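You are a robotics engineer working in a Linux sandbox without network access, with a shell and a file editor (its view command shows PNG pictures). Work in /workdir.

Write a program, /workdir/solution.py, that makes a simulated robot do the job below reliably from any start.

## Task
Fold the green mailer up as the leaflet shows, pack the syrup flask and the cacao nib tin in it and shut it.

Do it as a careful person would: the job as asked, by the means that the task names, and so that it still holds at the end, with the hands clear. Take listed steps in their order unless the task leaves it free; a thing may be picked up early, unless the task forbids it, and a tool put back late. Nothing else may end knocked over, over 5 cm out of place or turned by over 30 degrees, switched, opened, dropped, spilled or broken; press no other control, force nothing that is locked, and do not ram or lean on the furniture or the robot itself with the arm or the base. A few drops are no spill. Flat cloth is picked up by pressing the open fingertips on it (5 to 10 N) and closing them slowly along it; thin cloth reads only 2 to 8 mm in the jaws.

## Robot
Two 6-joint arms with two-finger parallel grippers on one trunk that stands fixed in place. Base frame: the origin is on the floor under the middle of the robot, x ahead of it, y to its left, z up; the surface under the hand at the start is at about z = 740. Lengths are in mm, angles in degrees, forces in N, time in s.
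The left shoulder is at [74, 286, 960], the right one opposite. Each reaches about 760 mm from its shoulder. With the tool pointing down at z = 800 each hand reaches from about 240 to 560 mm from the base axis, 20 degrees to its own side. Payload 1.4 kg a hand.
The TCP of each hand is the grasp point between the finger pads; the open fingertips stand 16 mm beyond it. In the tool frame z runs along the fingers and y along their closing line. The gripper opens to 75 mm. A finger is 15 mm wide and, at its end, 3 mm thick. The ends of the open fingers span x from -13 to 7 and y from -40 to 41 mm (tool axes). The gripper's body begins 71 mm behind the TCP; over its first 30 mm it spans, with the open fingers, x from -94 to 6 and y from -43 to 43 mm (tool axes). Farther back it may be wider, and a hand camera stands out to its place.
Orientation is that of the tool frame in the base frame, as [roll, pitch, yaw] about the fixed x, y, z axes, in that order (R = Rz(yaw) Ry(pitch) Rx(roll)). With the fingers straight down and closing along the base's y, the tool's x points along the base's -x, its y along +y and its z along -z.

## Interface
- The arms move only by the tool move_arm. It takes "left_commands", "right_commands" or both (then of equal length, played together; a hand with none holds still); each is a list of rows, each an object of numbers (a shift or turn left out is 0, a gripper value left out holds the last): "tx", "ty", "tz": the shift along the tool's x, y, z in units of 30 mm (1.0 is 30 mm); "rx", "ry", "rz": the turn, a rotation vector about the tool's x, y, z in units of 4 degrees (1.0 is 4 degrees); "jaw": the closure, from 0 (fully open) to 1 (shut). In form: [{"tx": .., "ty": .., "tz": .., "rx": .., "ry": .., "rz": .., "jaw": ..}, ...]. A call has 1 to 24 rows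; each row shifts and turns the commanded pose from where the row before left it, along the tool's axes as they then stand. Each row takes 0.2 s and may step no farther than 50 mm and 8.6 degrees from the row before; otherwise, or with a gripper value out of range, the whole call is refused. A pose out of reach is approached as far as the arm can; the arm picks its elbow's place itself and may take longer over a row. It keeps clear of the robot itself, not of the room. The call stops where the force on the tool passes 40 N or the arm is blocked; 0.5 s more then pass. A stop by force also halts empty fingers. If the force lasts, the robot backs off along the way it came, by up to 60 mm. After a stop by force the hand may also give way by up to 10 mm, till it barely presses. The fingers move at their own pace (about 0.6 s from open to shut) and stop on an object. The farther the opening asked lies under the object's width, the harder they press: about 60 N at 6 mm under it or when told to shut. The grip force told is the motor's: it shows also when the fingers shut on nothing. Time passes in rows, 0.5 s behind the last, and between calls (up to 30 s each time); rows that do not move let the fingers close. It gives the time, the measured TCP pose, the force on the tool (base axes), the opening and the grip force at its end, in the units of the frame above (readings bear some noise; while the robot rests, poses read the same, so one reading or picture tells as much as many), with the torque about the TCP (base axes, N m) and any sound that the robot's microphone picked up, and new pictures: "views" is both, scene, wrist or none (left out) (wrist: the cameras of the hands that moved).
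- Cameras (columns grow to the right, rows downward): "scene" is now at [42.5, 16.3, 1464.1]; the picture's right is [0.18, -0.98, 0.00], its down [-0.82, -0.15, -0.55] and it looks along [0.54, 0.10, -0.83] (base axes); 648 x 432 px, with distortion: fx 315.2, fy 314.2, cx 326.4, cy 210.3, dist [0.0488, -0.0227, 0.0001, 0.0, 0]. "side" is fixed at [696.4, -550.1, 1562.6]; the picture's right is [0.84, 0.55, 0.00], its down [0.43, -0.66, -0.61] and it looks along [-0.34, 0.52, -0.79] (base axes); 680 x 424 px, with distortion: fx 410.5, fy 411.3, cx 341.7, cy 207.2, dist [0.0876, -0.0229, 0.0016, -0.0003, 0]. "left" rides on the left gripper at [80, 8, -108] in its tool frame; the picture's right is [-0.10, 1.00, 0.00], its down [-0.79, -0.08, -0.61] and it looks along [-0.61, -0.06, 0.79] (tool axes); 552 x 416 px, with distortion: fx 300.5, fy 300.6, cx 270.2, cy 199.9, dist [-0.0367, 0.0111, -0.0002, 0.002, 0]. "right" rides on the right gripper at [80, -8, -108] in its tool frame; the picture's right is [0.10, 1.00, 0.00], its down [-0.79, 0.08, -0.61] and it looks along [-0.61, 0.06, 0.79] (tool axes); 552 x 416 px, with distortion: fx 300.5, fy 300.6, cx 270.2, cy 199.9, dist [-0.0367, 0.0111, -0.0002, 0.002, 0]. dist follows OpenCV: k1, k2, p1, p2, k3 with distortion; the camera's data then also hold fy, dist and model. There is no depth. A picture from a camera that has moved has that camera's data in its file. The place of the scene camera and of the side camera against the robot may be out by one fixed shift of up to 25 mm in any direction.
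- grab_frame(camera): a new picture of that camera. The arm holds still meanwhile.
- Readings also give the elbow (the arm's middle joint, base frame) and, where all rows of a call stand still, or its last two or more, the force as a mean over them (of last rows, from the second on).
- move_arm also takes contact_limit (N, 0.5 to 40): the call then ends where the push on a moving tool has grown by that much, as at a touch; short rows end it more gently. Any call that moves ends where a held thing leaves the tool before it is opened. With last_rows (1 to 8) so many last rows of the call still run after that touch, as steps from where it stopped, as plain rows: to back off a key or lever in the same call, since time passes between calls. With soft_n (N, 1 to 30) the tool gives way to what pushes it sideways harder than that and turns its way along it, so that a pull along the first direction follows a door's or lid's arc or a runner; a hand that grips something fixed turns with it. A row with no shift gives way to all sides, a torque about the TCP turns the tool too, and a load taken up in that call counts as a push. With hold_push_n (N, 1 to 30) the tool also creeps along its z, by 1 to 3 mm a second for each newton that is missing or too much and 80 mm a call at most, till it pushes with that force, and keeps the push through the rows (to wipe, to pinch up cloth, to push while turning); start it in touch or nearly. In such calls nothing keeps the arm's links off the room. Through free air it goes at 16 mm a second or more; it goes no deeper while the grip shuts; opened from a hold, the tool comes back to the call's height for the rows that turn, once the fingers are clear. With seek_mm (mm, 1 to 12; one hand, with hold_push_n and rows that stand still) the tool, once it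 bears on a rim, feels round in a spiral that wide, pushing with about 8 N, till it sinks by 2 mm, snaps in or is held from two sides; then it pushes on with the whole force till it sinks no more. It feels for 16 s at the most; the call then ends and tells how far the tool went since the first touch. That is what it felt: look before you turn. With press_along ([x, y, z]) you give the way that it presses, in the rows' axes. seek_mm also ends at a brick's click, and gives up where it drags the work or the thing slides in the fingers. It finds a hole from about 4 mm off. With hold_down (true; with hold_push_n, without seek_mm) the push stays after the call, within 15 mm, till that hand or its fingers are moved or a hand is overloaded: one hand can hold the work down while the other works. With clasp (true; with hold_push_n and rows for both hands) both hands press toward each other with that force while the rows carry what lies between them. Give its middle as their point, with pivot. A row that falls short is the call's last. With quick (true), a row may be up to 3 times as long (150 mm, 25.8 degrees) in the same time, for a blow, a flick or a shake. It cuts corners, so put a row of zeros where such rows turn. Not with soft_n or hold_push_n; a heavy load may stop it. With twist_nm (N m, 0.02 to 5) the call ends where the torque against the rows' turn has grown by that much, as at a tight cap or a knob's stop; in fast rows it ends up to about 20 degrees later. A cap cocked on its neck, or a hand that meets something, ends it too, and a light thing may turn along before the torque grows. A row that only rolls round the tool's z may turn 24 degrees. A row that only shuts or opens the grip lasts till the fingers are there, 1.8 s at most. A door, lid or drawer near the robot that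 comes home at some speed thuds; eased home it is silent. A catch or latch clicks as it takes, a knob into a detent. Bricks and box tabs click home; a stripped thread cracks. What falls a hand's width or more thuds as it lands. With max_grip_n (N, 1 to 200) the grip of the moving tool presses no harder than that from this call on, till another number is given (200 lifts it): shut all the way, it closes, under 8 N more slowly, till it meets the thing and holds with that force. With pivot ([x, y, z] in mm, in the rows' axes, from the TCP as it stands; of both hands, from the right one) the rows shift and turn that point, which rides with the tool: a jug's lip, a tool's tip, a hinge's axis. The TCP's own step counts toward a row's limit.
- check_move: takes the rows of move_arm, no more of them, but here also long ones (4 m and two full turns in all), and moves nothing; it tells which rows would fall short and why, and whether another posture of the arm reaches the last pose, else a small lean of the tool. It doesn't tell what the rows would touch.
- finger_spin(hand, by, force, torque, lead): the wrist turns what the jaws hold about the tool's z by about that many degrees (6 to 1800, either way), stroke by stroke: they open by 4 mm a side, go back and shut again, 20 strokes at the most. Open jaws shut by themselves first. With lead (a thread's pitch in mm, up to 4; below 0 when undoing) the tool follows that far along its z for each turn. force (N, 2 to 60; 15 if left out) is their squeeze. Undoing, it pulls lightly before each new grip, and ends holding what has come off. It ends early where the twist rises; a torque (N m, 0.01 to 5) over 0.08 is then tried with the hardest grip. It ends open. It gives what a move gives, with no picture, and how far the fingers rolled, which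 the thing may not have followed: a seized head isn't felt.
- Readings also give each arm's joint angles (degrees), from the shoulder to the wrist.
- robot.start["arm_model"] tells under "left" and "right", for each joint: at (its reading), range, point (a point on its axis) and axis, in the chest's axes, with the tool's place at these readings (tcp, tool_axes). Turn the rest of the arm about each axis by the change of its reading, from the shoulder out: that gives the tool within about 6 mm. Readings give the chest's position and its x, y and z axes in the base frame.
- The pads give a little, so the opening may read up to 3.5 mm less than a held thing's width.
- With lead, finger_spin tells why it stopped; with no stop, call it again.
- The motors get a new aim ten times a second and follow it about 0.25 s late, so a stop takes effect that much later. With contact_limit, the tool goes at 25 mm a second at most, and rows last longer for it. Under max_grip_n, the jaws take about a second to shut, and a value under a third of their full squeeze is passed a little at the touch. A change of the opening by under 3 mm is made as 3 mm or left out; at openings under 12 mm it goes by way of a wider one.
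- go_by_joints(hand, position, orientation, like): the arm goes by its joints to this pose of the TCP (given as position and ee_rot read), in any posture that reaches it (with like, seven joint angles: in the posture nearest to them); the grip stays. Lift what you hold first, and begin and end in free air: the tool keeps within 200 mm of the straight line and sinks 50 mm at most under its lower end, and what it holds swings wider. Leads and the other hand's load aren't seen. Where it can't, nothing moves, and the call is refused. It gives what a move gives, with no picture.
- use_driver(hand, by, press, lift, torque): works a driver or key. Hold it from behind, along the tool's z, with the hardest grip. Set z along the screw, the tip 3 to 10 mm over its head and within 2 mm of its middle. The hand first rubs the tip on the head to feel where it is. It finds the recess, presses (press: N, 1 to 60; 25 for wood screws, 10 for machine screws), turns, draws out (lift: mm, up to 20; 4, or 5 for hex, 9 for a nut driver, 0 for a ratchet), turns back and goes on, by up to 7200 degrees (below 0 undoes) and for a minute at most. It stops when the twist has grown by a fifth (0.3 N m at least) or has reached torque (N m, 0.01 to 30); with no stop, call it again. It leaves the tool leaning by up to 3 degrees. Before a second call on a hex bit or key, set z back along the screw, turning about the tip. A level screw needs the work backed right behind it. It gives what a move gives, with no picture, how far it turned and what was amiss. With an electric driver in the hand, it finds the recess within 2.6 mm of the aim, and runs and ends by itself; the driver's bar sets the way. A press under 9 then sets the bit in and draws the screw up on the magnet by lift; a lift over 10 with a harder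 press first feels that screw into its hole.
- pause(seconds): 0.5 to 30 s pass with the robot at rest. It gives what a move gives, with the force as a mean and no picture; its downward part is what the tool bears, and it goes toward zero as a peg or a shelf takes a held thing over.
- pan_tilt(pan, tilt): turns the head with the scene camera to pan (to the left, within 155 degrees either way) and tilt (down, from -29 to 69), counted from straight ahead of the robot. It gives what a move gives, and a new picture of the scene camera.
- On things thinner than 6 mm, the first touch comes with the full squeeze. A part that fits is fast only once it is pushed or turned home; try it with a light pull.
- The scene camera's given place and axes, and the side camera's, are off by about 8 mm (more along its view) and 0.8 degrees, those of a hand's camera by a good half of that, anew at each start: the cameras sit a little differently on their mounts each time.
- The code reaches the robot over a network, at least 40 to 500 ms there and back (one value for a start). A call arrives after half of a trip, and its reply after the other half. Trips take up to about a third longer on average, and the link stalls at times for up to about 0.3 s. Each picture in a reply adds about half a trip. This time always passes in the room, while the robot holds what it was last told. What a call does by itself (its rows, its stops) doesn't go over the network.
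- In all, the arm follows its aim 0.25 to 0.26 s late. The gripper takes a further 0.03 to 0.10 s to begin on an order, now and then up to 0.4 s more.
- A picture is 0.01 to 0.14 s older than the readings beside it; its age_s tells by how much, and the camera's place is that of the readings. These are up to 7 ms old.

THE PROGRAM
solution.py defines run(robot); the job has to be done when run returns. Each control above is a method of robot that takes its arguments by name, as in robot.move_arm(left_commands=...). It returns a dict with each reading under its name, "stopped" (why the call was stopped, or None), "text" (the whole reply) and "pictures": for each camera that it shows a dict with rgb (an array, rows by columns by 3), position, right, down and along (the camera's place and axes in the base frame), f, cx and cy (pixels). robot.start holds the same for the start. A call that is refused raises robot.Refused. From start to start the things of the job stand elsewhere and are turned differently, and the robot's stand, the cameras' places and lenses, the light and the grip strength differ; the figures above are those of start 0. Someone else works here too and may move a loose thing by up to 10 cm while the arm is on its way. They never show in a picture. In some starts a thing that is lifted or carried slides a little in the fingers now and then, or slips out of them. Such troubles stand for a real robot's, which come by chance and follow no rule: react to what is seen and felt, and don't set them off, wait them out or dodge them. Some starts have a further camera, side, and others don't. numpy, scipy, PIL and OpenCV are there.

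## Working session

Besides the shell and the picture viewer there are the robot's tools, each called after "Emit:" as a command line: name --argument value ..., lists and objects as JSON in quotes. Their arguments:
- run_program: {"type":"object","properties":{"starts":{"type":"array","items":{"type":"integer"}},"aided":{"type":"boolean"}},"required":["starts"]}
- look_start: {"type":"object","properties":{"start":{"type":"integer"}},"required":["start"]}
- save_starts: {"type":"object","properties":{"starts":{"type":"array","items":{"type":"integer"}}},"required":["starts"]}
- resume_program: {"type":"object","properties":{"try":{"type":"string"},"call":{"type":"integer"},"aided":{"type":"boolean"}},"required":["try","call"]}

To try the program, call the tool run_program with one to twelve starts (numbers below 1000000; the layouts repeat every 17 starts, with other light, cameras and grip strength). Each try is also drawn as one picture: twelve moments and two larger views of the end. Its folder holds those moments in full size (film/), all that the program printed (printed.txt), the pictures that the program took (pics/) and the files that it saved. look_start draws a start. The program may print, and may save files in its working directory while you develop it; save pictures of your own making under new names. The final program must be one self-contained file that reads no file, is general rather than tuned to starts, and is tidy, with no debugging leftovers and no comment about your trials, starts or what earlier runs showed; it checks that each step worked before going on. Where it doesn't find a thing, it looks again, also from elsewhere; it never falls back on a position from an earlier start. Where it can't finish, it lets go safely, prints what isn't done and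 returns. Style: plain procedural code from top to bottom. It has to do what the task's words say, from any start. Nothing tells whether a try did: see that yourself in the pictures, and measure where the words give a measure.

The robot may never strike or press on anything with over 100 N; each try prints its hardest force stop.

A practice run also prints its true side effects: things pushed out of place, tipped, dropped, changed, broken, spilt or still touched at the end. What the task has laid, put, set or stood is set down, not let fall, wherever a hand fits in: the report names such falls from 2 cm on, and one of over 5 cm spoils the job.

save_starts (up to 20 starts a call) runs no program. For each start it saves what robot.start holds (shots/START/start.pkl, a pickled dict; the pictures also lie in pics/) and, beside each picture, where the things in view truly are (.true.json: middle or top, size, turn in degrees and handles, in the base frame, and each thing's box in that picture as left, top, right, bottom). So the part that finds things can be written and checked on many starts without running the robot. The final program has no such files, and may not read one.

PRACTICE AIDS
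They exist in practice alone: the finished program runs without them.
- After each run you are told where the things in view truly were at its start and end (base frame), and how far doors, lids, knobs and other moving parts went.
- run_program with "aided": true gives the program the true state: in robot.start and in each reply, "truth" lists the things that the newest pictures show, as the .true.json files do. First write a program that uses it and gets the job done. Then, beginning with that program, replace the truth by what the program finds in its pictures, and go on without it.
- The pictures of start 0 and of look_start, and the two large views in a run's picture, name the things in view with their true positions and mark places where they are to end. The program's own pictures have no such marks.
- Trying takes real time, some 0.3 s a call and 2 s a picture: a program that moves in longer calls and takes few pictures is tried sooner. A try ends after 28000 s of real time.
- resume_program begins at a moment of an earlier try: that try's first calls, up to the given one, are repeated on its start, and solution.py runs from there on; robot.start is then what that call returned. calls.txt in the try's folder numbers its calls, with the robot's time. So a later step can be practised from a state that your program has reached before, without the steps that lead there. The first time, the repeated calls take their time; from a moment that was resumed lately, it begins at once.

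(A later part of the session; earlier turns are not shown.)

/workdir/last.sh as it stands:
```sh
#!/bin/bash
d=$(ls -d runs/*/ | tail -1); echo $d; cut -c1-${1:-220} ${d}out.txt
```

Emit:
resume_program --try "runs/026_start1" --call 25 --aided true

```text
start 1: the program ran to its end; ended at 94 s after 22 calls; force stops 0; side effects: kit box front is still touched; picture: runs/027_start1/film.png
truly, at the start (base frame, mm): green mailer middle [377.0, 31.0, 741.0], turned -87.0 degrees; syrup flask middle [363.0, 335.0, 751.0], turned 62.0 degrees; green mailer inside top [381.0, 31.0, 743.0], turned -87.0 degrees; cacao nib tin middle [369.0, -333.0, 750.0], turned 85.0 degrees; green mailer left outer wall middle [370.0, 159.0, 741.0], turned to -0.0 degrees (shut 90.0, open 0.0); green mailer left wall top middle [368.0, 197.0, 741.0], turned to 0.0 degrees (shut 90.0, open 0.0); green mailer right front ear middle [294.0, -89.0, 741.0], turned to -0.0 degrees (shut 90.0, open 0.0); green mailer left inner wall middle [366.0, 234.0, 741.0], turned to 0.0 degrees (shut 90.0, open 0.0); green mailer right outer wall middle [384.0, -97.0, 741.0], turned to -0.0 degrees (shut 90.0, open 0.0); green mailer right wall top middle [386.0, -134.0, 741.0], turned to 0.0 degrees (shut 90.0, open 0.0); green mailer left front ear middle [281.0, 141.0, 741.0], turned to -0.0 degrees (shut 90.0, open 0.0); green mailer right inner wall middle [388.0, -172.0, 741.0], turned to 0.0 degrees (shut 90.0, open 0.0); green mailer left back ear middle [460.0, 151.0, 741.0], turned to 0.0 degrees (shut 90.0, open 0.0); green mailer front wall middle [287.0, 26.0, 741.0], turned to 0.0 degrees (shut 90.0, open 0.0); green mailer right back ear middle [473.0,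 -79.0, 741.0], turned to 0.0 degrees (shut 90.0, open 0.0); green mailer back wall middle [468.0, 36.0, 741.0], turned to -0.0 degrees (shut 90.0, open 0.0)
truly, at the end (base frame, mm): green mailer middle [350.0, 1.0, 795.0], turned -91.0 degrees; syrup flask middle [363.0, 335.0, 751.0], turned 62.0 degrees; green mailer inside top [353.0, 1.0, 791.0], turned -91.0 degrees; cacao nib tin middle [369.0, -333.0, 750.0], turned 85.0 degrees; green mailer front wall middle [315.0, 1.0, 878.0], turned to -0.1 degrees (shut 90.0, open 0.0); green mailer left front ear middle [317.0, 116.0, 877.0], turned to 0.0 degrees (shut 90.0, open 0.0); green mailer left outer wall middle [352.0, 129.0, 794.0], turned to -0.2 degrees (shut 90.0, open 0.0); green mailer back wall middle [406.0, 0.0, 742.0], turned to 66.6 degrees (shut 90.0, open 0.0); green mailer right front ear middle [313.0, -114.0, 877.0], turned to 0.0 degrees (shut 90.0, open 0.0); green mailer left back ear middle [406.0, 115.0, 742.0], turned to 0.1 degrees (shut 90.0, open 0.0); green mailer right outer wall middle [349.0, -127.0, 795.0], turned to 2.2 degrees (shut 90.0, open 0.0); green mailer left inner wall middle [353.0, 204.0, 794.0], turned to -0.0 degrees (shut 90.0, open 0.0); green mailer right back ear middle [403.0, -115.0, 743.0], turned to 1.3 degrees (shut 90.0, open 0.0); green mailer lid middle [495.0, -2.0, 741.0], turned to 0.7 degrees (shut 90.0, open 0.0); green mailer right wall top middle [350.0, -165.0, 796.0], turned to 1.3 degrees (shut 90.0, open 0.0); green mailer left lid wing middle [497.0, 106.0, 742.0], turned to 1.0 degrees (shut 90.0, open 0.0)
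truly, parts that move: green mailer left outer wall turns from 90 (shut) to 0 (open) degrees: -0 at the start, -0.2 to 0.1 on the way, -0.2 at the end; green mailer left wall top turns from 90 (shut) to 0 (open) degrees: 0 at the start, 0 to 0 on the way, -0 at the end; green mailer right front ear turns from 90 (shut) to 0 (open) degrees: -0 at the start, -0 to -0 on the way, 0 at the end; green mailer left inner wall turns from 90 (shut) to 0 (open) degrees: 0 at the start, 0 to 0 on the way, -0 at the end; green mailer right outer wall turns from 90 (shut) to 0 (open) degrees: -0 at the start, -0 to 11.4 on the way, 2.2 at the end; green mailer right wall top turns from 90 (shut) to 0 (open) degrees: 0 at the start, -1.3 to 7.9 on the way, 1.3 at the end; green mailer left front ear turns from 90 (shut) to 0 (open) degrees: -0 at the start, -0 to -0 on the way, 0 at the end; green mailer right inner wall turns from 90 (shut) to 0 (open) degrees: 0 at the start, -1.4 to 8.4 on the way, 1.3 at the end
```

```bash
cd /workdir && ./last.sh 260
```

```text
runs/027_start1/
roll t 69.6 | r [206.4  14.    7.6] lag [-0.4 -3.6  3.8] F [-1.5  0.6 -1.3] o 2 | box(344,33,946,-97,t47) bw=3 row=4
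    want [349.1  34.5 960.9] box(344,33,946,-97,t47) bw=3 row=4
MARK rolled t 69.6 calls 6
reach t 72.8 | l [-34.6 -46.1   4.3] lag [-0.4  1.6 -2.9] F [ 0.1 -0.7  0.6] o 75 | box(344,33,946,-97,t47) bw=3 row=4
shut t 75.1 | l [-35.4 -44.3   0.7] lag [ 0.4 -0.2  0.7] F [-0.2  0.1 -0.8] o 2 | box(356,32,957,-100,t47) riw=2 row=3
open t 76.7 | r [206.4  12.9   9.2] lag [-0.4 -2.4  2.2] F [-0.6  0.7 -0.7] o 40 | box(356,32,957,-100,t47) row=3
away t 80.9 | r [420.7  19.  -11.4] lag [-0.5 -0.8  0.3] F [0.4 0.4 1.1] o 40 | box(356,32,957,-100,t47) row=3
MARK handed t 80.9 calls 13
lower t 85.2 | l [-34.2  60.7 -12.9] lag [-0.8 -4.2 12.9] F [-0.5 -1.2 -1.2] o 2 | box(321,0,812,-90,t76) bw=64 fw=6 l=11 row=2
     [63.9, 10.8, None, 6.5]
press t 86.6 | l [-33.3  47.1  -8.8] lag [-1.7  9.4  8.8] F [ -0.5 -15.2  -2. ] o 2 | box(328,0,798,-90,t85) bw=85 fw=6 row=2
     [85.1, 0.4, None, 6.0]
over t 88.2 | l [-33.1  45.5   0.5] lag [-1.9 11.  -0.5] F [ -0.5 -12.9  -2.3] o 2 | box(351,0,796,-90,t107) bw=107 row=2
     [107.0, 0.4, None, -0.8]
back t 90.7 | l [-32.2  45.2   2.4] lag [-2.8 11.3 -2.4] F [-1.1 -4.8 -1. ] o 2 | box(332,0,798,-90,t88) bw=88 row=2
     [88.3, 0.4, None, -1.1]
open t 92.9 | l [-33.1  44.1   2.6] lag [-1.9 12.4 -2.6] F [0.2 0.2 0.3] o 50 | box(350,1,795,-91,t67) bw=67 row=2
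     box(350,1,795,-91,t67) bw=67 row=2
MARK tipped t 92.9 calls 22
```

```bash
cd /workdir && ls && wc -l *.py
```

```text
L.py
__pycache__
box.py
cal.pkl
cam.py
core.py
dev.py
dry.py
drydir
e1.py
e2.py
e3.py
e4.py
e5.py
e6.py
e7.py
e8.py
fitk.py
geo.py
last.sh
lib0.py
mk.sh
model.py
mont.py
pics
runs
shots
solution.py
start0
t.py
t2.py
truth.py
v
vis0.py
    1 L.py
   42 box.py
   17 cam.py
  386 core.py
   74 dev.py
   55 dry.py
   30 e1.py
   23 e2.py
   44 e3.py
   48 e4.py
   53 e5.py
   49 e6.py
   44 e7.py
   30 e8.py
   23 fitk.py
   17 geo.py
   85 lib0.py
  109 model.py
   15 mont.py
  533 solution.py
   15 t.py
   49 t2.py
   16 truth.py
   49 vis0.py
 1807 total
```

```bash
cd /workdir && cat core.py box.py dev.py
```

```text
from collections import namedtuple

import cv2
import numpy as np
from scipy.optimize import least_squares
from scipy.spatial.transform import Rotation

HANDS = ('left', 'right')
TABLE = 740.0
CARD = 2.8
S = {}


# ---------------------------------------------------------------- geometry

def vec(*a):
    return np.array(a, float)


def norm(v):
    return float(np.linalg.norm(v))


def unit(v):
    return np.asarray(v, float) / norm(v)


def rv(v):
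    return cv2.Rodrigues(np.radians(np.asarray(v, float)))[0]


def rlog(R):
    return Rotation.from_matrix(R).as_rotvec(degrees=True)


def rot(axis, angle):
    a = np.radians(np.asarray(angle, float))
    i, j = (axis + 1) % 3, (axis + 2) % 3
    R = np.zeros(a.shape + (3, 3))
    R[..., axis, axis] = 1
    R[..., i, i] = R[..., j, j] = np.cos(a)
    R[..., j, i] = np.sin(a)
    R[..., i, j] = -np.sin(a)
    return R


def frame(z, x):
    z = unit(z)
    x = unit(np.asarray(x, float) - z * (z @ x))
    return np.column_stack([x, np.cross(z, x), z])


def compose(a, b):
    return a[0] + a[1] @ b[0], a[1] @ b[1]


def invert(a):
    return -a[1].T @ a[0], a[1].T


def blend(a, b, f):
    return a[0] + (b[0] - a[0]) * f, a[1] @ rv(rlog(a[1].T @ b[1]) * f)


# ---------------------------------------------------------------- arms

DOWN = frame([0, 0, -1], vec(-1, 0, 0))
TIP = vec(44, 0, 182.3)
LIMITS = np.array([[-148, 173], [-88, 118], [2, 175], [-88, 88], [2, 178], [-118, 118]], float)
STIFFNESS = vec(80, 80, 80, 10, 10, 10)
# place and turn of a working point of the hand, the force and moment (N, N mm) that it exerts there,
# and that point from the fingertips
Spot = namedtuple('Spot', 'p R push point')
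# joint offsets, sag per N m, shift of the arm's foot, shift and turn of its camera
ARM_MEAN = vec(0, 0, 0, 0, 0, 0, 0, .05, .3, .7, .5, 0, 0, 0, 0, 0, 0, 0, 0, 0, 0)
ARM_SPREAD = vec(1, 1, 2, 3, 3, 3, .01, .15, .3, .8, .8, .01, 7, 4, 3, 5, 5, 5, .4, .4, .4)


def side(hand):
    return 1 if hand == 'left' else -1


def other(hand):
    return 'right' if hand == 'left' else 'left'


def spot(pose, push=(0, 0, 0), point=(0, 0, 0), twist=(0, 0, 0)):
    return Spot(vec(*pose[0]), pose[1], vec(*push, *twist), vec(*point))


def chain(hand, q):
    """Fingertip poses, joint places and joint axes for rows of joint angles."""
    s = side(hand)
    q = np.atleast_2d(q)
    links = [[60, 300 * s, 960], [20, 0, 0], [0, 0, 264], [-60, 0, 245], [0, 0, -74], [0, 0, 0]]
    signs = vec(-s, 1, 1, 1, s, s)
    angles = (q - [0, 0, 0, 180, 90, 0]) * signs
    p, R, places, axes = np.zeros((len(q), 3)), np.tile(np.eye(3), (len(q), 1, 1)), [], []
    for k, axis in enumerate((2, 1, 1, 1, 0, 2)):
        p = p + R @ vec(*links[k])
        R = R @ rot(axis, angles[:, k])
        places.append(p)
        axes.append(R[:, :, axis] * signs[k])
    R = R @ DOWN
    return p + R @ TIP, R, np.stack(places, 1), np.stack(axes, 1)


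def ik(hand, pose):
    """Joint angles for a fingertip pose, and their margin to the limits."""
    s = side(hand)
    w = pose[0] - pose[1] @ TIP - [60, s * 300, 960]
    heading = np.degrees(np.arctan2(w[1], w[0]))
    M = rot(2, -heading) @ pose[1] @ DOWN.T
    pitch = np.arctan2(M[0, 2], M[2, 2])
    swing = np.degrees(np.arcsin(np.clip(-M[1, 2], -1, 1)))
    roll = np.degrees(np.arctan2(M[1, 0], M[1, 1]))
    r, z = np.hypot(w[0], w[1]) - 20 + 74 * np.sin(pitch), w[2] + 74 * np.cos(pitch)
    fore, d = np.hypot(60, 245), np.hypot(r, z)
    bend = np.arccos(np.clip((d * d - 264 ** 2 - fore ** 2) / (528 * fore), -1, 1))
    upper = np.degrees(np.arctan2(r, z) - np.arctan2(fore * np.sin(bend), 264 + fore * np.cos(bend)))
    elbow = np.degrees(bend + np.arctan2(60, 245))
    q = vec(-s * heading, upper, elbow, np.degrees(pitch) + 180 - upper - elbow, 90 + s * swing, s * roll)
    return q, min((q - LIMITS[:, 0]).min(), (LIMITS[:, 1] - q).min(), (264 + fore - d) / 2)


def true_poses(hand, q, x):
    """Where the fingertips really are at the joint readings q, given the arm's errors x."""
    _, R, O, A = chain(hand, q)
    load = np.zeros((len(O), 6))
    masses = [(1.2, (O[:, 1] + O[:, 2]) / 2, 2), (1.0, (O[:, 2] + O[:, 3]) / 2, 3),
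              (.45, .3 * O[:, 3] + .7 * O[:, 4], 4), (1.1, O[:, 4] + R @ vec(5, 0, 55), 6)]
    for mass, place, k in masses:
        load[:, :k] += (np.cross(place[:, None] - O, [0, 0, -.00981 * mass]) * A).sum(-1)[:, :k]
    p, R, _, _ = chain(hand, q + x[:6] + x[6:12] * load)
    return p + x[12:15], R


def corrected(hand, pose, bend=0):
    """The true pose at a pose as read; bend is a further turn of the joints."""
    q = ik(hand, pose)[0]
    p0, R0, _, _ = chain(hand, q)
    p, R = true_poses(hand, q + bend, S['arm'][hand])
    return pose[0] + p[0] - p0[0], R[0] @ R0[0].T @ pose[1]


def commanded(hand, goal):
    """What to command so that the soft arm gets to a spot and pushes there as the spot says."""
    pose = goal.p - goal.R @ goal.point, goal.R
    guess = pose[0], rv(rlog(pose[1]))
    for _ in range(4):
        p, R = corrected(hand, guess)
        guess = guess[0] + pose[0] - p, guess[1] @ rv(rlog(R.T @ pose[1]))
    q = ik(hand, guess)[0]
    p0, R0, O, A = chain(hand, q)
    torque = ((np.cross(goal.p - O[0], goal.push[:3]) + goal.push[3:]) * A[0]).sum(1) / 1000
    p, R, _, _ = chain(hand, q + torque * (np.degrees(1 / STIFFNESS) + S['arm'][hand][6:12]))
    return guess[0] + p[0] - p0[0], R[0] @ R0[0].T @ guess[1]


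def reading(hand, reply=None):
    reply = reply or S['reply']
    R = Rotation.from_euler('xyz', reply[hand + '_ee_rot'], degrees=True).as_matrix()
    return vec(*reply[hand + '_position']) + 16 * R[:, 2], R


def tip(hand):
    """The true pose of the fingertips, with what the load bends beyond the motors."""
    pose = reading(hand)
    torque = STIFFNESS * np.radians(ik(hand, pose)[0] - ik(hand, S['command'][hand])[0])
    return corrected(hand, pose, torque * S['arm'][hand][6:12])


def here(hand):
    """The spot where the hand's working point is."""
    p, R = tip(hand)
    point = S['aim'][hand].point
    return Spot(p + R @ point, R, np.zeros(6), point)


def force(hand):
    return vec(*S['reply'][hand + '_ft_force'])


def rest_at_reading(hand):
    S['command'][hand] = reading(hand)
    S['aim'][hand] = here(hand)


def begin(robot):
    S.update(robot=robot, reply=robot.start, arm={h: ARM_MEAN.copy() for h in HANDS}, command={})
    S['aim'] = {h: Spot(None, None, None, np.zeros(3)) for h in HANDS}
    for h in HANDS:
        rest_at_reading(h)


def between(a, b, f):
    return Spot(*blend(a, b, f), a.push + (b.push - a.push) * f, a.point + (b.point - a.point) * f)


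def rows_for(hand, spots):
    rows, (p, R) = [], S['command'][hand]
    for goal in spots:
        q, Q = commanded(hand, goal)
        step = np.r_[R.T @ (q - 16 * Q[:, 2] - p + 16 * R[:, 2]) / 30, rlog(R.T @ Q) / 4]
        rows.append(dict(zip(('tx', 'ty', 'tz', 'rx', 'ry', 'rz'), step.tolist())))
        p, R = q, Q
    return rows, (p, R)


def move(step=35.0, gap=None, rest=0, **options):
    """Take one hand or both through lists of spots, in step; False if the call ended early."""
    paths = {h: options.pop(h) for h in HANDS if h in options}
    paths = {h: [S['aim'][h]] + (path if isinstance(path, list) else [path]) for h, path in paths.items()}
    legs = max(len(path) for path in paths.values())
    spots = {h: [] for h in paths}
    for k in range(1, legs):
        ends = {h: (path + path[-1:] * legs)[k - 1:k + 1] for h, path in paths.items()}
        n = 1
        for h, (a, b) in ends.items():
            c, d = commanded(h, a), commanded(h, b)
            n = max(n, norm(b.p - a.p) / step, norm(d[0] - c[0]) / max(step, 15), norm(rlog(c[1].T @ d[1])) / 7)
        for h, (a, b) in ends.items():
            spots[h] += [between(a, b, f) for f in np.linspace(0, 1, int(np.ceil(n)) + 1)[1:]]
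    spots = {h: path + path[-1:] * rest for h, path in spots.items()}
    count = max(len(path) for path in spots.values())
    for first in range(0, count, 24):
        arguments = {k: v for k, v in options.items() if k != 'views' or first + 24 >= count}
        for h, path in spots.items():
            rows, S['command'][h] = rows_for(h, path[first:first + 24])
            opening = gap.get(h) if isinstance(gap, dict) else gap
            if opening is not None:
                rows[0]['jaw'] = float(np.clip(1 - opening / 75, 0, 1))
            arguments[h + '_commands'], S['aim'][h] = rows, path[first:first + 24][-1]
        S['reply'] = reply = S['robot'].move_arm(**arguments)
        if reply['stopped'] or 'as far as the arm can' in reply['text']:
            for h in paths:
                rest_at_reading(h)
            return False
    return True


# ---------------------------------------------------------------- cameras

def camera_pose(picture):
    u, _, v = np.linalg.svd(np.column_stack([picture['right'], picture['down'], picture['along']]))
    return vec(*picture['position']), u @ v


def project(picture, pose, points):
    Y = (np.asarray(points, float) - pose[0]) @ pose[1]
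    z = np.maximum(Y[..., 2], 5)
    x, y = Y[..., 0] / z, Y[..., 1] / z
    k1, k2, p1, p2, k3 = picture.get('dist', np.zeros(5))
    r = np.minimum(x * x + y * y, 2.5)
    g = 1 + r * (k1 + r * (k2 + r * k3))
    return np.stack([picture['f'] * (x * g + 2 * p1 * x * y + p2 * (r + 2 * x * x)) + picture['cx'],
                     picture.get('fy', picture['f']) * (y * g + p1 * (r + 2 * y * y) + 2 * p2 * x * y)
                     + picture['cy']], -1)


def sample(image, uv):
    return cv2.remap(image, np.float32(uv[..., 0]), np.float32(uv[..., 1]), cv2.INTER_LINEAR)


def mount(hand, x):
    p, R = S['mount'][hand]
    return p + x[15:18], rv(x[18:21]) @ R


HALF = np.array([(0, -114.6), (7, -117.5), (10, -124.6), (93, -124.6), (93, -122.5), (120, -121), (143, -108),
                 (143, -62), (140, -58.8), (93, -58.8), (93, -57.2), (163.5, -57.2), (163.5, -53.2), (235.7, -50.8),
                 (235.7, 50.8), (163.5, 53.2), (163.5, 57.2), (93, 57.2), (93, 58.8), (140, 58.8), (143, 62),
                 (143, 108), (120, 121), (93, 122.5), (83, 127), (100, 131.7), (112.5, 138.3), (125, 148.7),
                 (135, 161), (142.5, 174), (142.5, 207.5), (83, 229), (83, 236), (77.7, 236), (77.7, 279),
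                 (75.5, 288), (69, 295), (60, 297.3), (0, 297.3)], float)
OUTLINE = np.vstack([HALF, HALF[-2:0:-1] * [-1, 1]])


def rim(polygon, step=4.0):
    """Points along an anticlockwise polygon, and their outward normals."""
    points, normals = [], []
    for a, b in zip(polygon, np.roll(polygon, -1, 0)):
        n = int(norm(b - a) / step)
        for k in range(n):
            points.append([*(a + (b - a) * (k + .5) / n), 0])
            normals.append(unit([b[1] - a[1], a[0] - b[0], 0]))
    return np.array(points), np.array(normals)


def fit_flat(picture, pose, search=10):
    """The camera's pose against the flat blank, from the blank's outline, with its information matrix."""
    p, R = pose
    image = cv2.GaussianBlur(picture['rgb'].astype(np.float32), (0, 0), .7)
    red = image[..., 0].copy()
    green = np.float32((image[..., 1] > 1.15 * red) & (image[..., 1] > 40))
    bright = np.float32((red > 100) & (image[..., 1] < 1.1 * red))
    edge, N = rim(OUTLINE)
    soft = cv2.GaussianBlur(green - bright, (0, 0), 3)
    turns = [R @ rv([a, b, 0]) for a in range(-search, search + 1) for b in range(-search, search + 1)]
    scores = [sample(soft, project(picture, (p, Q), np.stack([edge - 4 * N, edge + 4 * N]))) for Q in turns]
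    R = turns[np.argmax([np.maximum(v[0], 0) @ np.maximum(-v[1], 0) for v in scores])]
    for reach in (14, 9, 5, 3, 3):
        P = edge + np.outer(((p - edge) * N).sum(1) < 0, [0, 0, CARD])
        uv = project(picture, (p, R), P)
        n = (project(picture, (p, R), P + np.cross([0, 0, 1], N)) - uv)[:, ::-1] * [1, -1]
        n *= (np.sign(((project(picture, (p, R), P + N) - uv) * n).sum(1)) / (np.hypot(*n.T) + 1e-9))[:, None]
        s = np.arange(-reach - 4, reach + 4.1, .5)
        lines = uv[:, None] + s[None, :, None] * n[:, None]
        values = sample(red, lines)
        slope = values[:, 9:-7] - values[:, 7:-9]
        good = slope * (sample(green, lines)[:, :-16] > .9) * (sample(bright, lines)[:, 16:] > .9)
        i = np.arange(len(P))
        k = np.clip(np.argmax(good * np.exp(-(s[8:-8] / reach) ** 2 / 2), 1), 1, good.shape[1] - 2)
        ok = (good[i, k] > 12) & ((P - p) @ R[:, 2] > 30)
        if ok.sum() < 40:
            return None
        bend = np.minimum(slope[i, k - 1] - 2 * slope[i, k] + slope[i, k + 1], -1e-3)
        offset = s[8:-8][k] + .5 * np.clip(.5 * (slope[i, k - 1] - slope[i, k + 1]) / bend, -1, 1)
        found = uv + offset[:, None] * n

        def misses(x):
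            d = project(picture, (p + x[:3], rv(x[3:]) @ R), P[ok]) - found[ok]
            return np.r_[(d * n[ok]).sum(1), x[:3] / 20, x[3:] / 5]

        fit = least_squares(misses, np.zeros(6), loss='cauchy', f_scale=reach / 4)
        p, R = p + fit.x[:3], rv(fit.x[3:]) @ R
    if np.median(abs(fit.fun)) > .7:
        return None
    spread = 2 * np.linalg.inv(fit.jac.T @ fit.jac) + np.diag([.5] * 3 + [.1] * 3) ** 2
    return dict(pose=(p, R), count=int(ok.sum()), weight=np.linalg.cholesky(np.linalg.inv(spread)).T)


def fingertips(hand, reply):
    """Pairs of (point in the fingertip frame, its pixel) for the finger ends in a wrist picture."""
    picture, gap = reply['pictures'][hand], reply[hand + '_opening']
    pairs = []
    for y in ((-gap / 2 - 1, gap / 2 + 1) if gap > 20 else (0,)):
        point = vec(5.5, y, 0)
        u, v = np.int32(project(picture, S['mount'][hand], point)) - [45, 35]
        patch = cv2.GaussianBlur(picture['rgb'][v:v + 80, u:u + 90, 1].astype(np.float32), (0, 0), .6)
        patch = cv2.resize(patch, None, fx=4, fy=4, interpolation=cv2.INTER_CUBIC)
        dark = np.percentile(patch[-40:], 12)
        level = (dark + np.percentile(patch[:60], 40)) / 2
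        for _ in range(2):
            count, labels, stats, _ = cv2.connectedComponentsWithStats(np.uint8(patch < level))
            rooted = [k for k in range(1, count) if stats[k, 1] + stats[k, 3] == len(patch) and stats[k, 1] > 24]
            if not rooted:
                break
            k = max(rooted, key=lambda j: stats[j, 4])
            top = stats[k, 1]
            columns = np.nonzero(labels[top:top + 10] == k)[1]
            above = patch[top - 20:top - 8, int(columns.mean())].mean()
            level = (patch[top + 10:top + 24, int(columns.mean())].mean() + above) / 2
        else:
            if np.ptp(columns) < 56 and above > 1.4 * dark:
                pairs.append((point, vec(u + (columns.mean() + .5) / 4 - .5, v + top / 4 - .5)))
    return pairs


def box_frame(x):
    return vec(x[0], x[1], TABLE), rot(2, x[2])


def calibrate(views, tips, lenses, guess, spread):
    """Fit both arms' errors and the blank's place to wrist views of the blank and of the fingertips."""
    def unpack(y):
        arms = {h: ARM_MEAN + ARM_SPREAD * y[3 + 21 * k:24 + 21 * k] for k, h in enumerate(HANDS)}
        return guess + spread * y[:3], arms

    def misses(y):
        place, arms = unpack(y)
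        out = []
        for h in HANDS:
            m = mount(h, arms[h])
            out += [(project(lenses[h], m, point) - pixel) / .7 for point, pixel in tips[h]]
            if views[h]:
                for view, *pose in zip(views[h], *true_poses(h, np.array([v['q'] for v in views[h]]), arms[h])):
                    p, R = compose(invert(box_frame(place)), compose(pose, m))
                    turn = np.degrees(cv2.Rodrigues(R @ view['pose'][1].T)[0][:, 0])
                    out.append(view['weight'] @ np.r_[p - view['pose'][0], turn])
        r = np.concatenate(out)
        return np.r_[y, r / (1 + r * r / 4) ** .25]

    fit = least_squares(misses, np.zeros(45))
    S['place'], S['arm'] = unpack(fit.x)
    return float(np.sqrt(np.mean(fit.fun[45:] ** 2)))


# ---------------------------------------------------------------- the mailer

# each panel's parent, a point of its crease and the way it extends from there, in the flat blank
CREASES = {'fw': ('base', (0, -56.5), (0, -1)), 'bw': ('base', (0, 56.5), (0, 1)),
           'l': ('bw', (0, 125.6), (0, 1)), 'tf': ('l', (0, 235.3), (0, 1))}
for letter, sign in (('r', 1), ('l', -1)):
    for name, parent, x in (('ow', 'base', 93.2), ('wt', letter + 'ow', 162.3), ('iw', letter + 'wt', 169),
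                            ('fe', 'fw', 90), ('be', 'bw', 90), ('lw', 'l', 82)):
        CREASES[letter + name] = parent, (sign * x, 0), (sign, 0)


def panel(name, folds):
    """The pose that takes the flat blank to where this panel is, given the angles of the creases."""
    if name == 'base':
        return np.zeros(3), np.eye(3)
    parent, point, way = CREASES[name]
    point, R = vec(*point, CARD / 2), rv(np.cross([*way, 0], [0, 0, 1]) * folds.get(name, 0))
    return compose(panel(parent, folds), (point - R @ point, R))


def on(name, folds, point):
    p, R = panel(name, folds)
    return p + R @ vec(*point)


def ori(hand, yaw=0, out=0, back=0):
    """Fingers down in the mailer's axes: yaw 0 has the camera to the front, 90 to the hand's own side;
    the hand leans out to that side and back toward the robot."""
    s = side(hand)
    return rv([back, -s * out, 0]) @ rot(2, 90 - s * yaw) @ DOWN


def at(p, R, push=(0, 0, 0), point=(0, 0, 0), twist=(0, 0, 0)):
    """A spot given in the mailer's axes."""
    axes = S['box'][1]
    return spot(compose(S['box'], (vec(*p), R)), axes @ vec(*push), point, axes @ vec(*twist))


def local(pose):
    return compose(invert(S['box']), pose)

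import pickle,time
T0=time.time()
np.set_printoptions(precision=1, suppress=True, linewidth=200)
LOG=[]
def log(*a):
    LOG.append(' '.join(str(x) for x in a)); open('out.txt','w').write('\n'.join(LOG)+'\n')
def show(tag,*hands):
    r=S['reply']
    extra=[l for l in r['text'].split('\n') if not l.startswith(('t:','left_','right_','chest','head','left joints','right joints'))]
    log(tag,'t',r['t'],*[f"| {h[0]} {local(here(h))[0]} lag {local(S['aim'][h])[0]-local(here(h))[0]} F {S['box'][1].T@force(h)} o {r[h+'_opening']:.0f}" for h in hands],'|',angles(),*[e[-110:] for e in extra])
def angles():
    T=S['reply'].get('truth',[]); o=[]
    for t in T:
        if 'now' in t and abs(t['now'])>1.5: o.append(''.join(w[0] for w in t['name'].split()[2:])+'=%.0f'%t['now'])
    for t in T:
        if t['name']=='green mailer': o.append('box(%d,%d,%d,%d,t%d)'%(*t['centre'],t['yaw'],t['tilt']))
    return ' '.join(sorted(o))
def ang(n):
    for t in S['reply'].get('truth',[]):
        if 'now' in t and ''.join(w[0] for w in t['name'].split()[2:])==n: return t['now']
def snap(*cams):
    for c in cams:
        r=S['robot'].grab_frame(camera=c); S['reply']={**S['reply'],**{k:r[k] for k in ('truth','pictures') if k in r}}
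def plain(x):
    if isinstance(x,np.ndarray): return np.round(x,6).tolist()
    if isinstance(x,dict): return {k:plain(v) for k,v in x.items()}
    if isinstance(x,(list,tuple)): return [plain(v) for v in x]
    if isinstance(x,np.generic): return x.item()
    return x
def mark(name):
    open(name+'.state','w').write(repr(plain({k:S[k] for k in S if k not in ('robot','reply')}))); log('MARK',name,'t',S['reply']['t'],'calls',len(REC))
REC=[]
class Spy:
    def __init__(s,r): s.r=r; s.start=r.start
    def __getattr__(s,n):
        f=getattr(s.r,n)
        def g(**k):
            o=f(**k)
            REC.append((n,{a:b for a,b in k.items() if 'commands' not in a},dict(S['command']),{a:b for a,b in o.items() if a!='pictures'}))
            pickle.dump(REC,open('rec.pkl','wb'))
            return o
        return g
def unplain(v):
    if isinstance(v,dict): return {k:unplain(x) for k,x in v.items()}
    if not isinstance(v,list) or not v: return v
    try: a=np.array(v,float)
    except ValueError: return tuple(unplain(x) for x in v)
    return Rotation.from_matrix(a).as_matrix() if a.shape==(3,3) and abs(np.linalg.det(a)-1)<.01 else a
def restore(robot,st):
    begin(Spy(robot)); S.update(unplain(st))
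    if 'box' not in S: S['box']=box_frame(S['place'])
    S.setdefault('folds',{})
    for h in HANDS:
        a=S['aim'][h]; S['aim'][h]=Spot(a[0],a[1],np.r_[a[2],0,0,0][:6],a[3]) if 'aim' in st else spot(corrected(h,S['command'][h]))
def truth_place(r):
    d={t['name']:t for t in r['truth']}; P=lambda n:np.array(d['green mailer '+n]['centre'][:2])
    v=sum(P('right '+n)-P('left '+n) for n in('inner wall','wall top','outer wall','front ear','back ear') if 'green mailer right '+n in d and 'green mailer left '+n in d)
    return vec(*d['green mailer']['centre'][:2],np.degrees(np.arctan2(v[1],v[0])))
def park(h): return spot((vec(280,330*side(h),940),DOWN))
class Stop(Exception): pass
def go(tag=None,**k):
    hands=[h for h in HANDS if h in k]; ok=move(**k)
    if tag or not ok: show(tag or 'FAIL',*hands)
    if not ok: raise Stop
def run(robot):
    try: main(robot)
    except Stop: log('stopped')
def A(*n): return [ang(k) for k in n]
def dry(): return globals().get('DRY')
def true_place(guess):
    if dry(): S['place']=np.array(guess,float)
    else: snap('scene'); S['place']=truth_place(S['reply'])
    S['box']=box_frame(S['place'])
```

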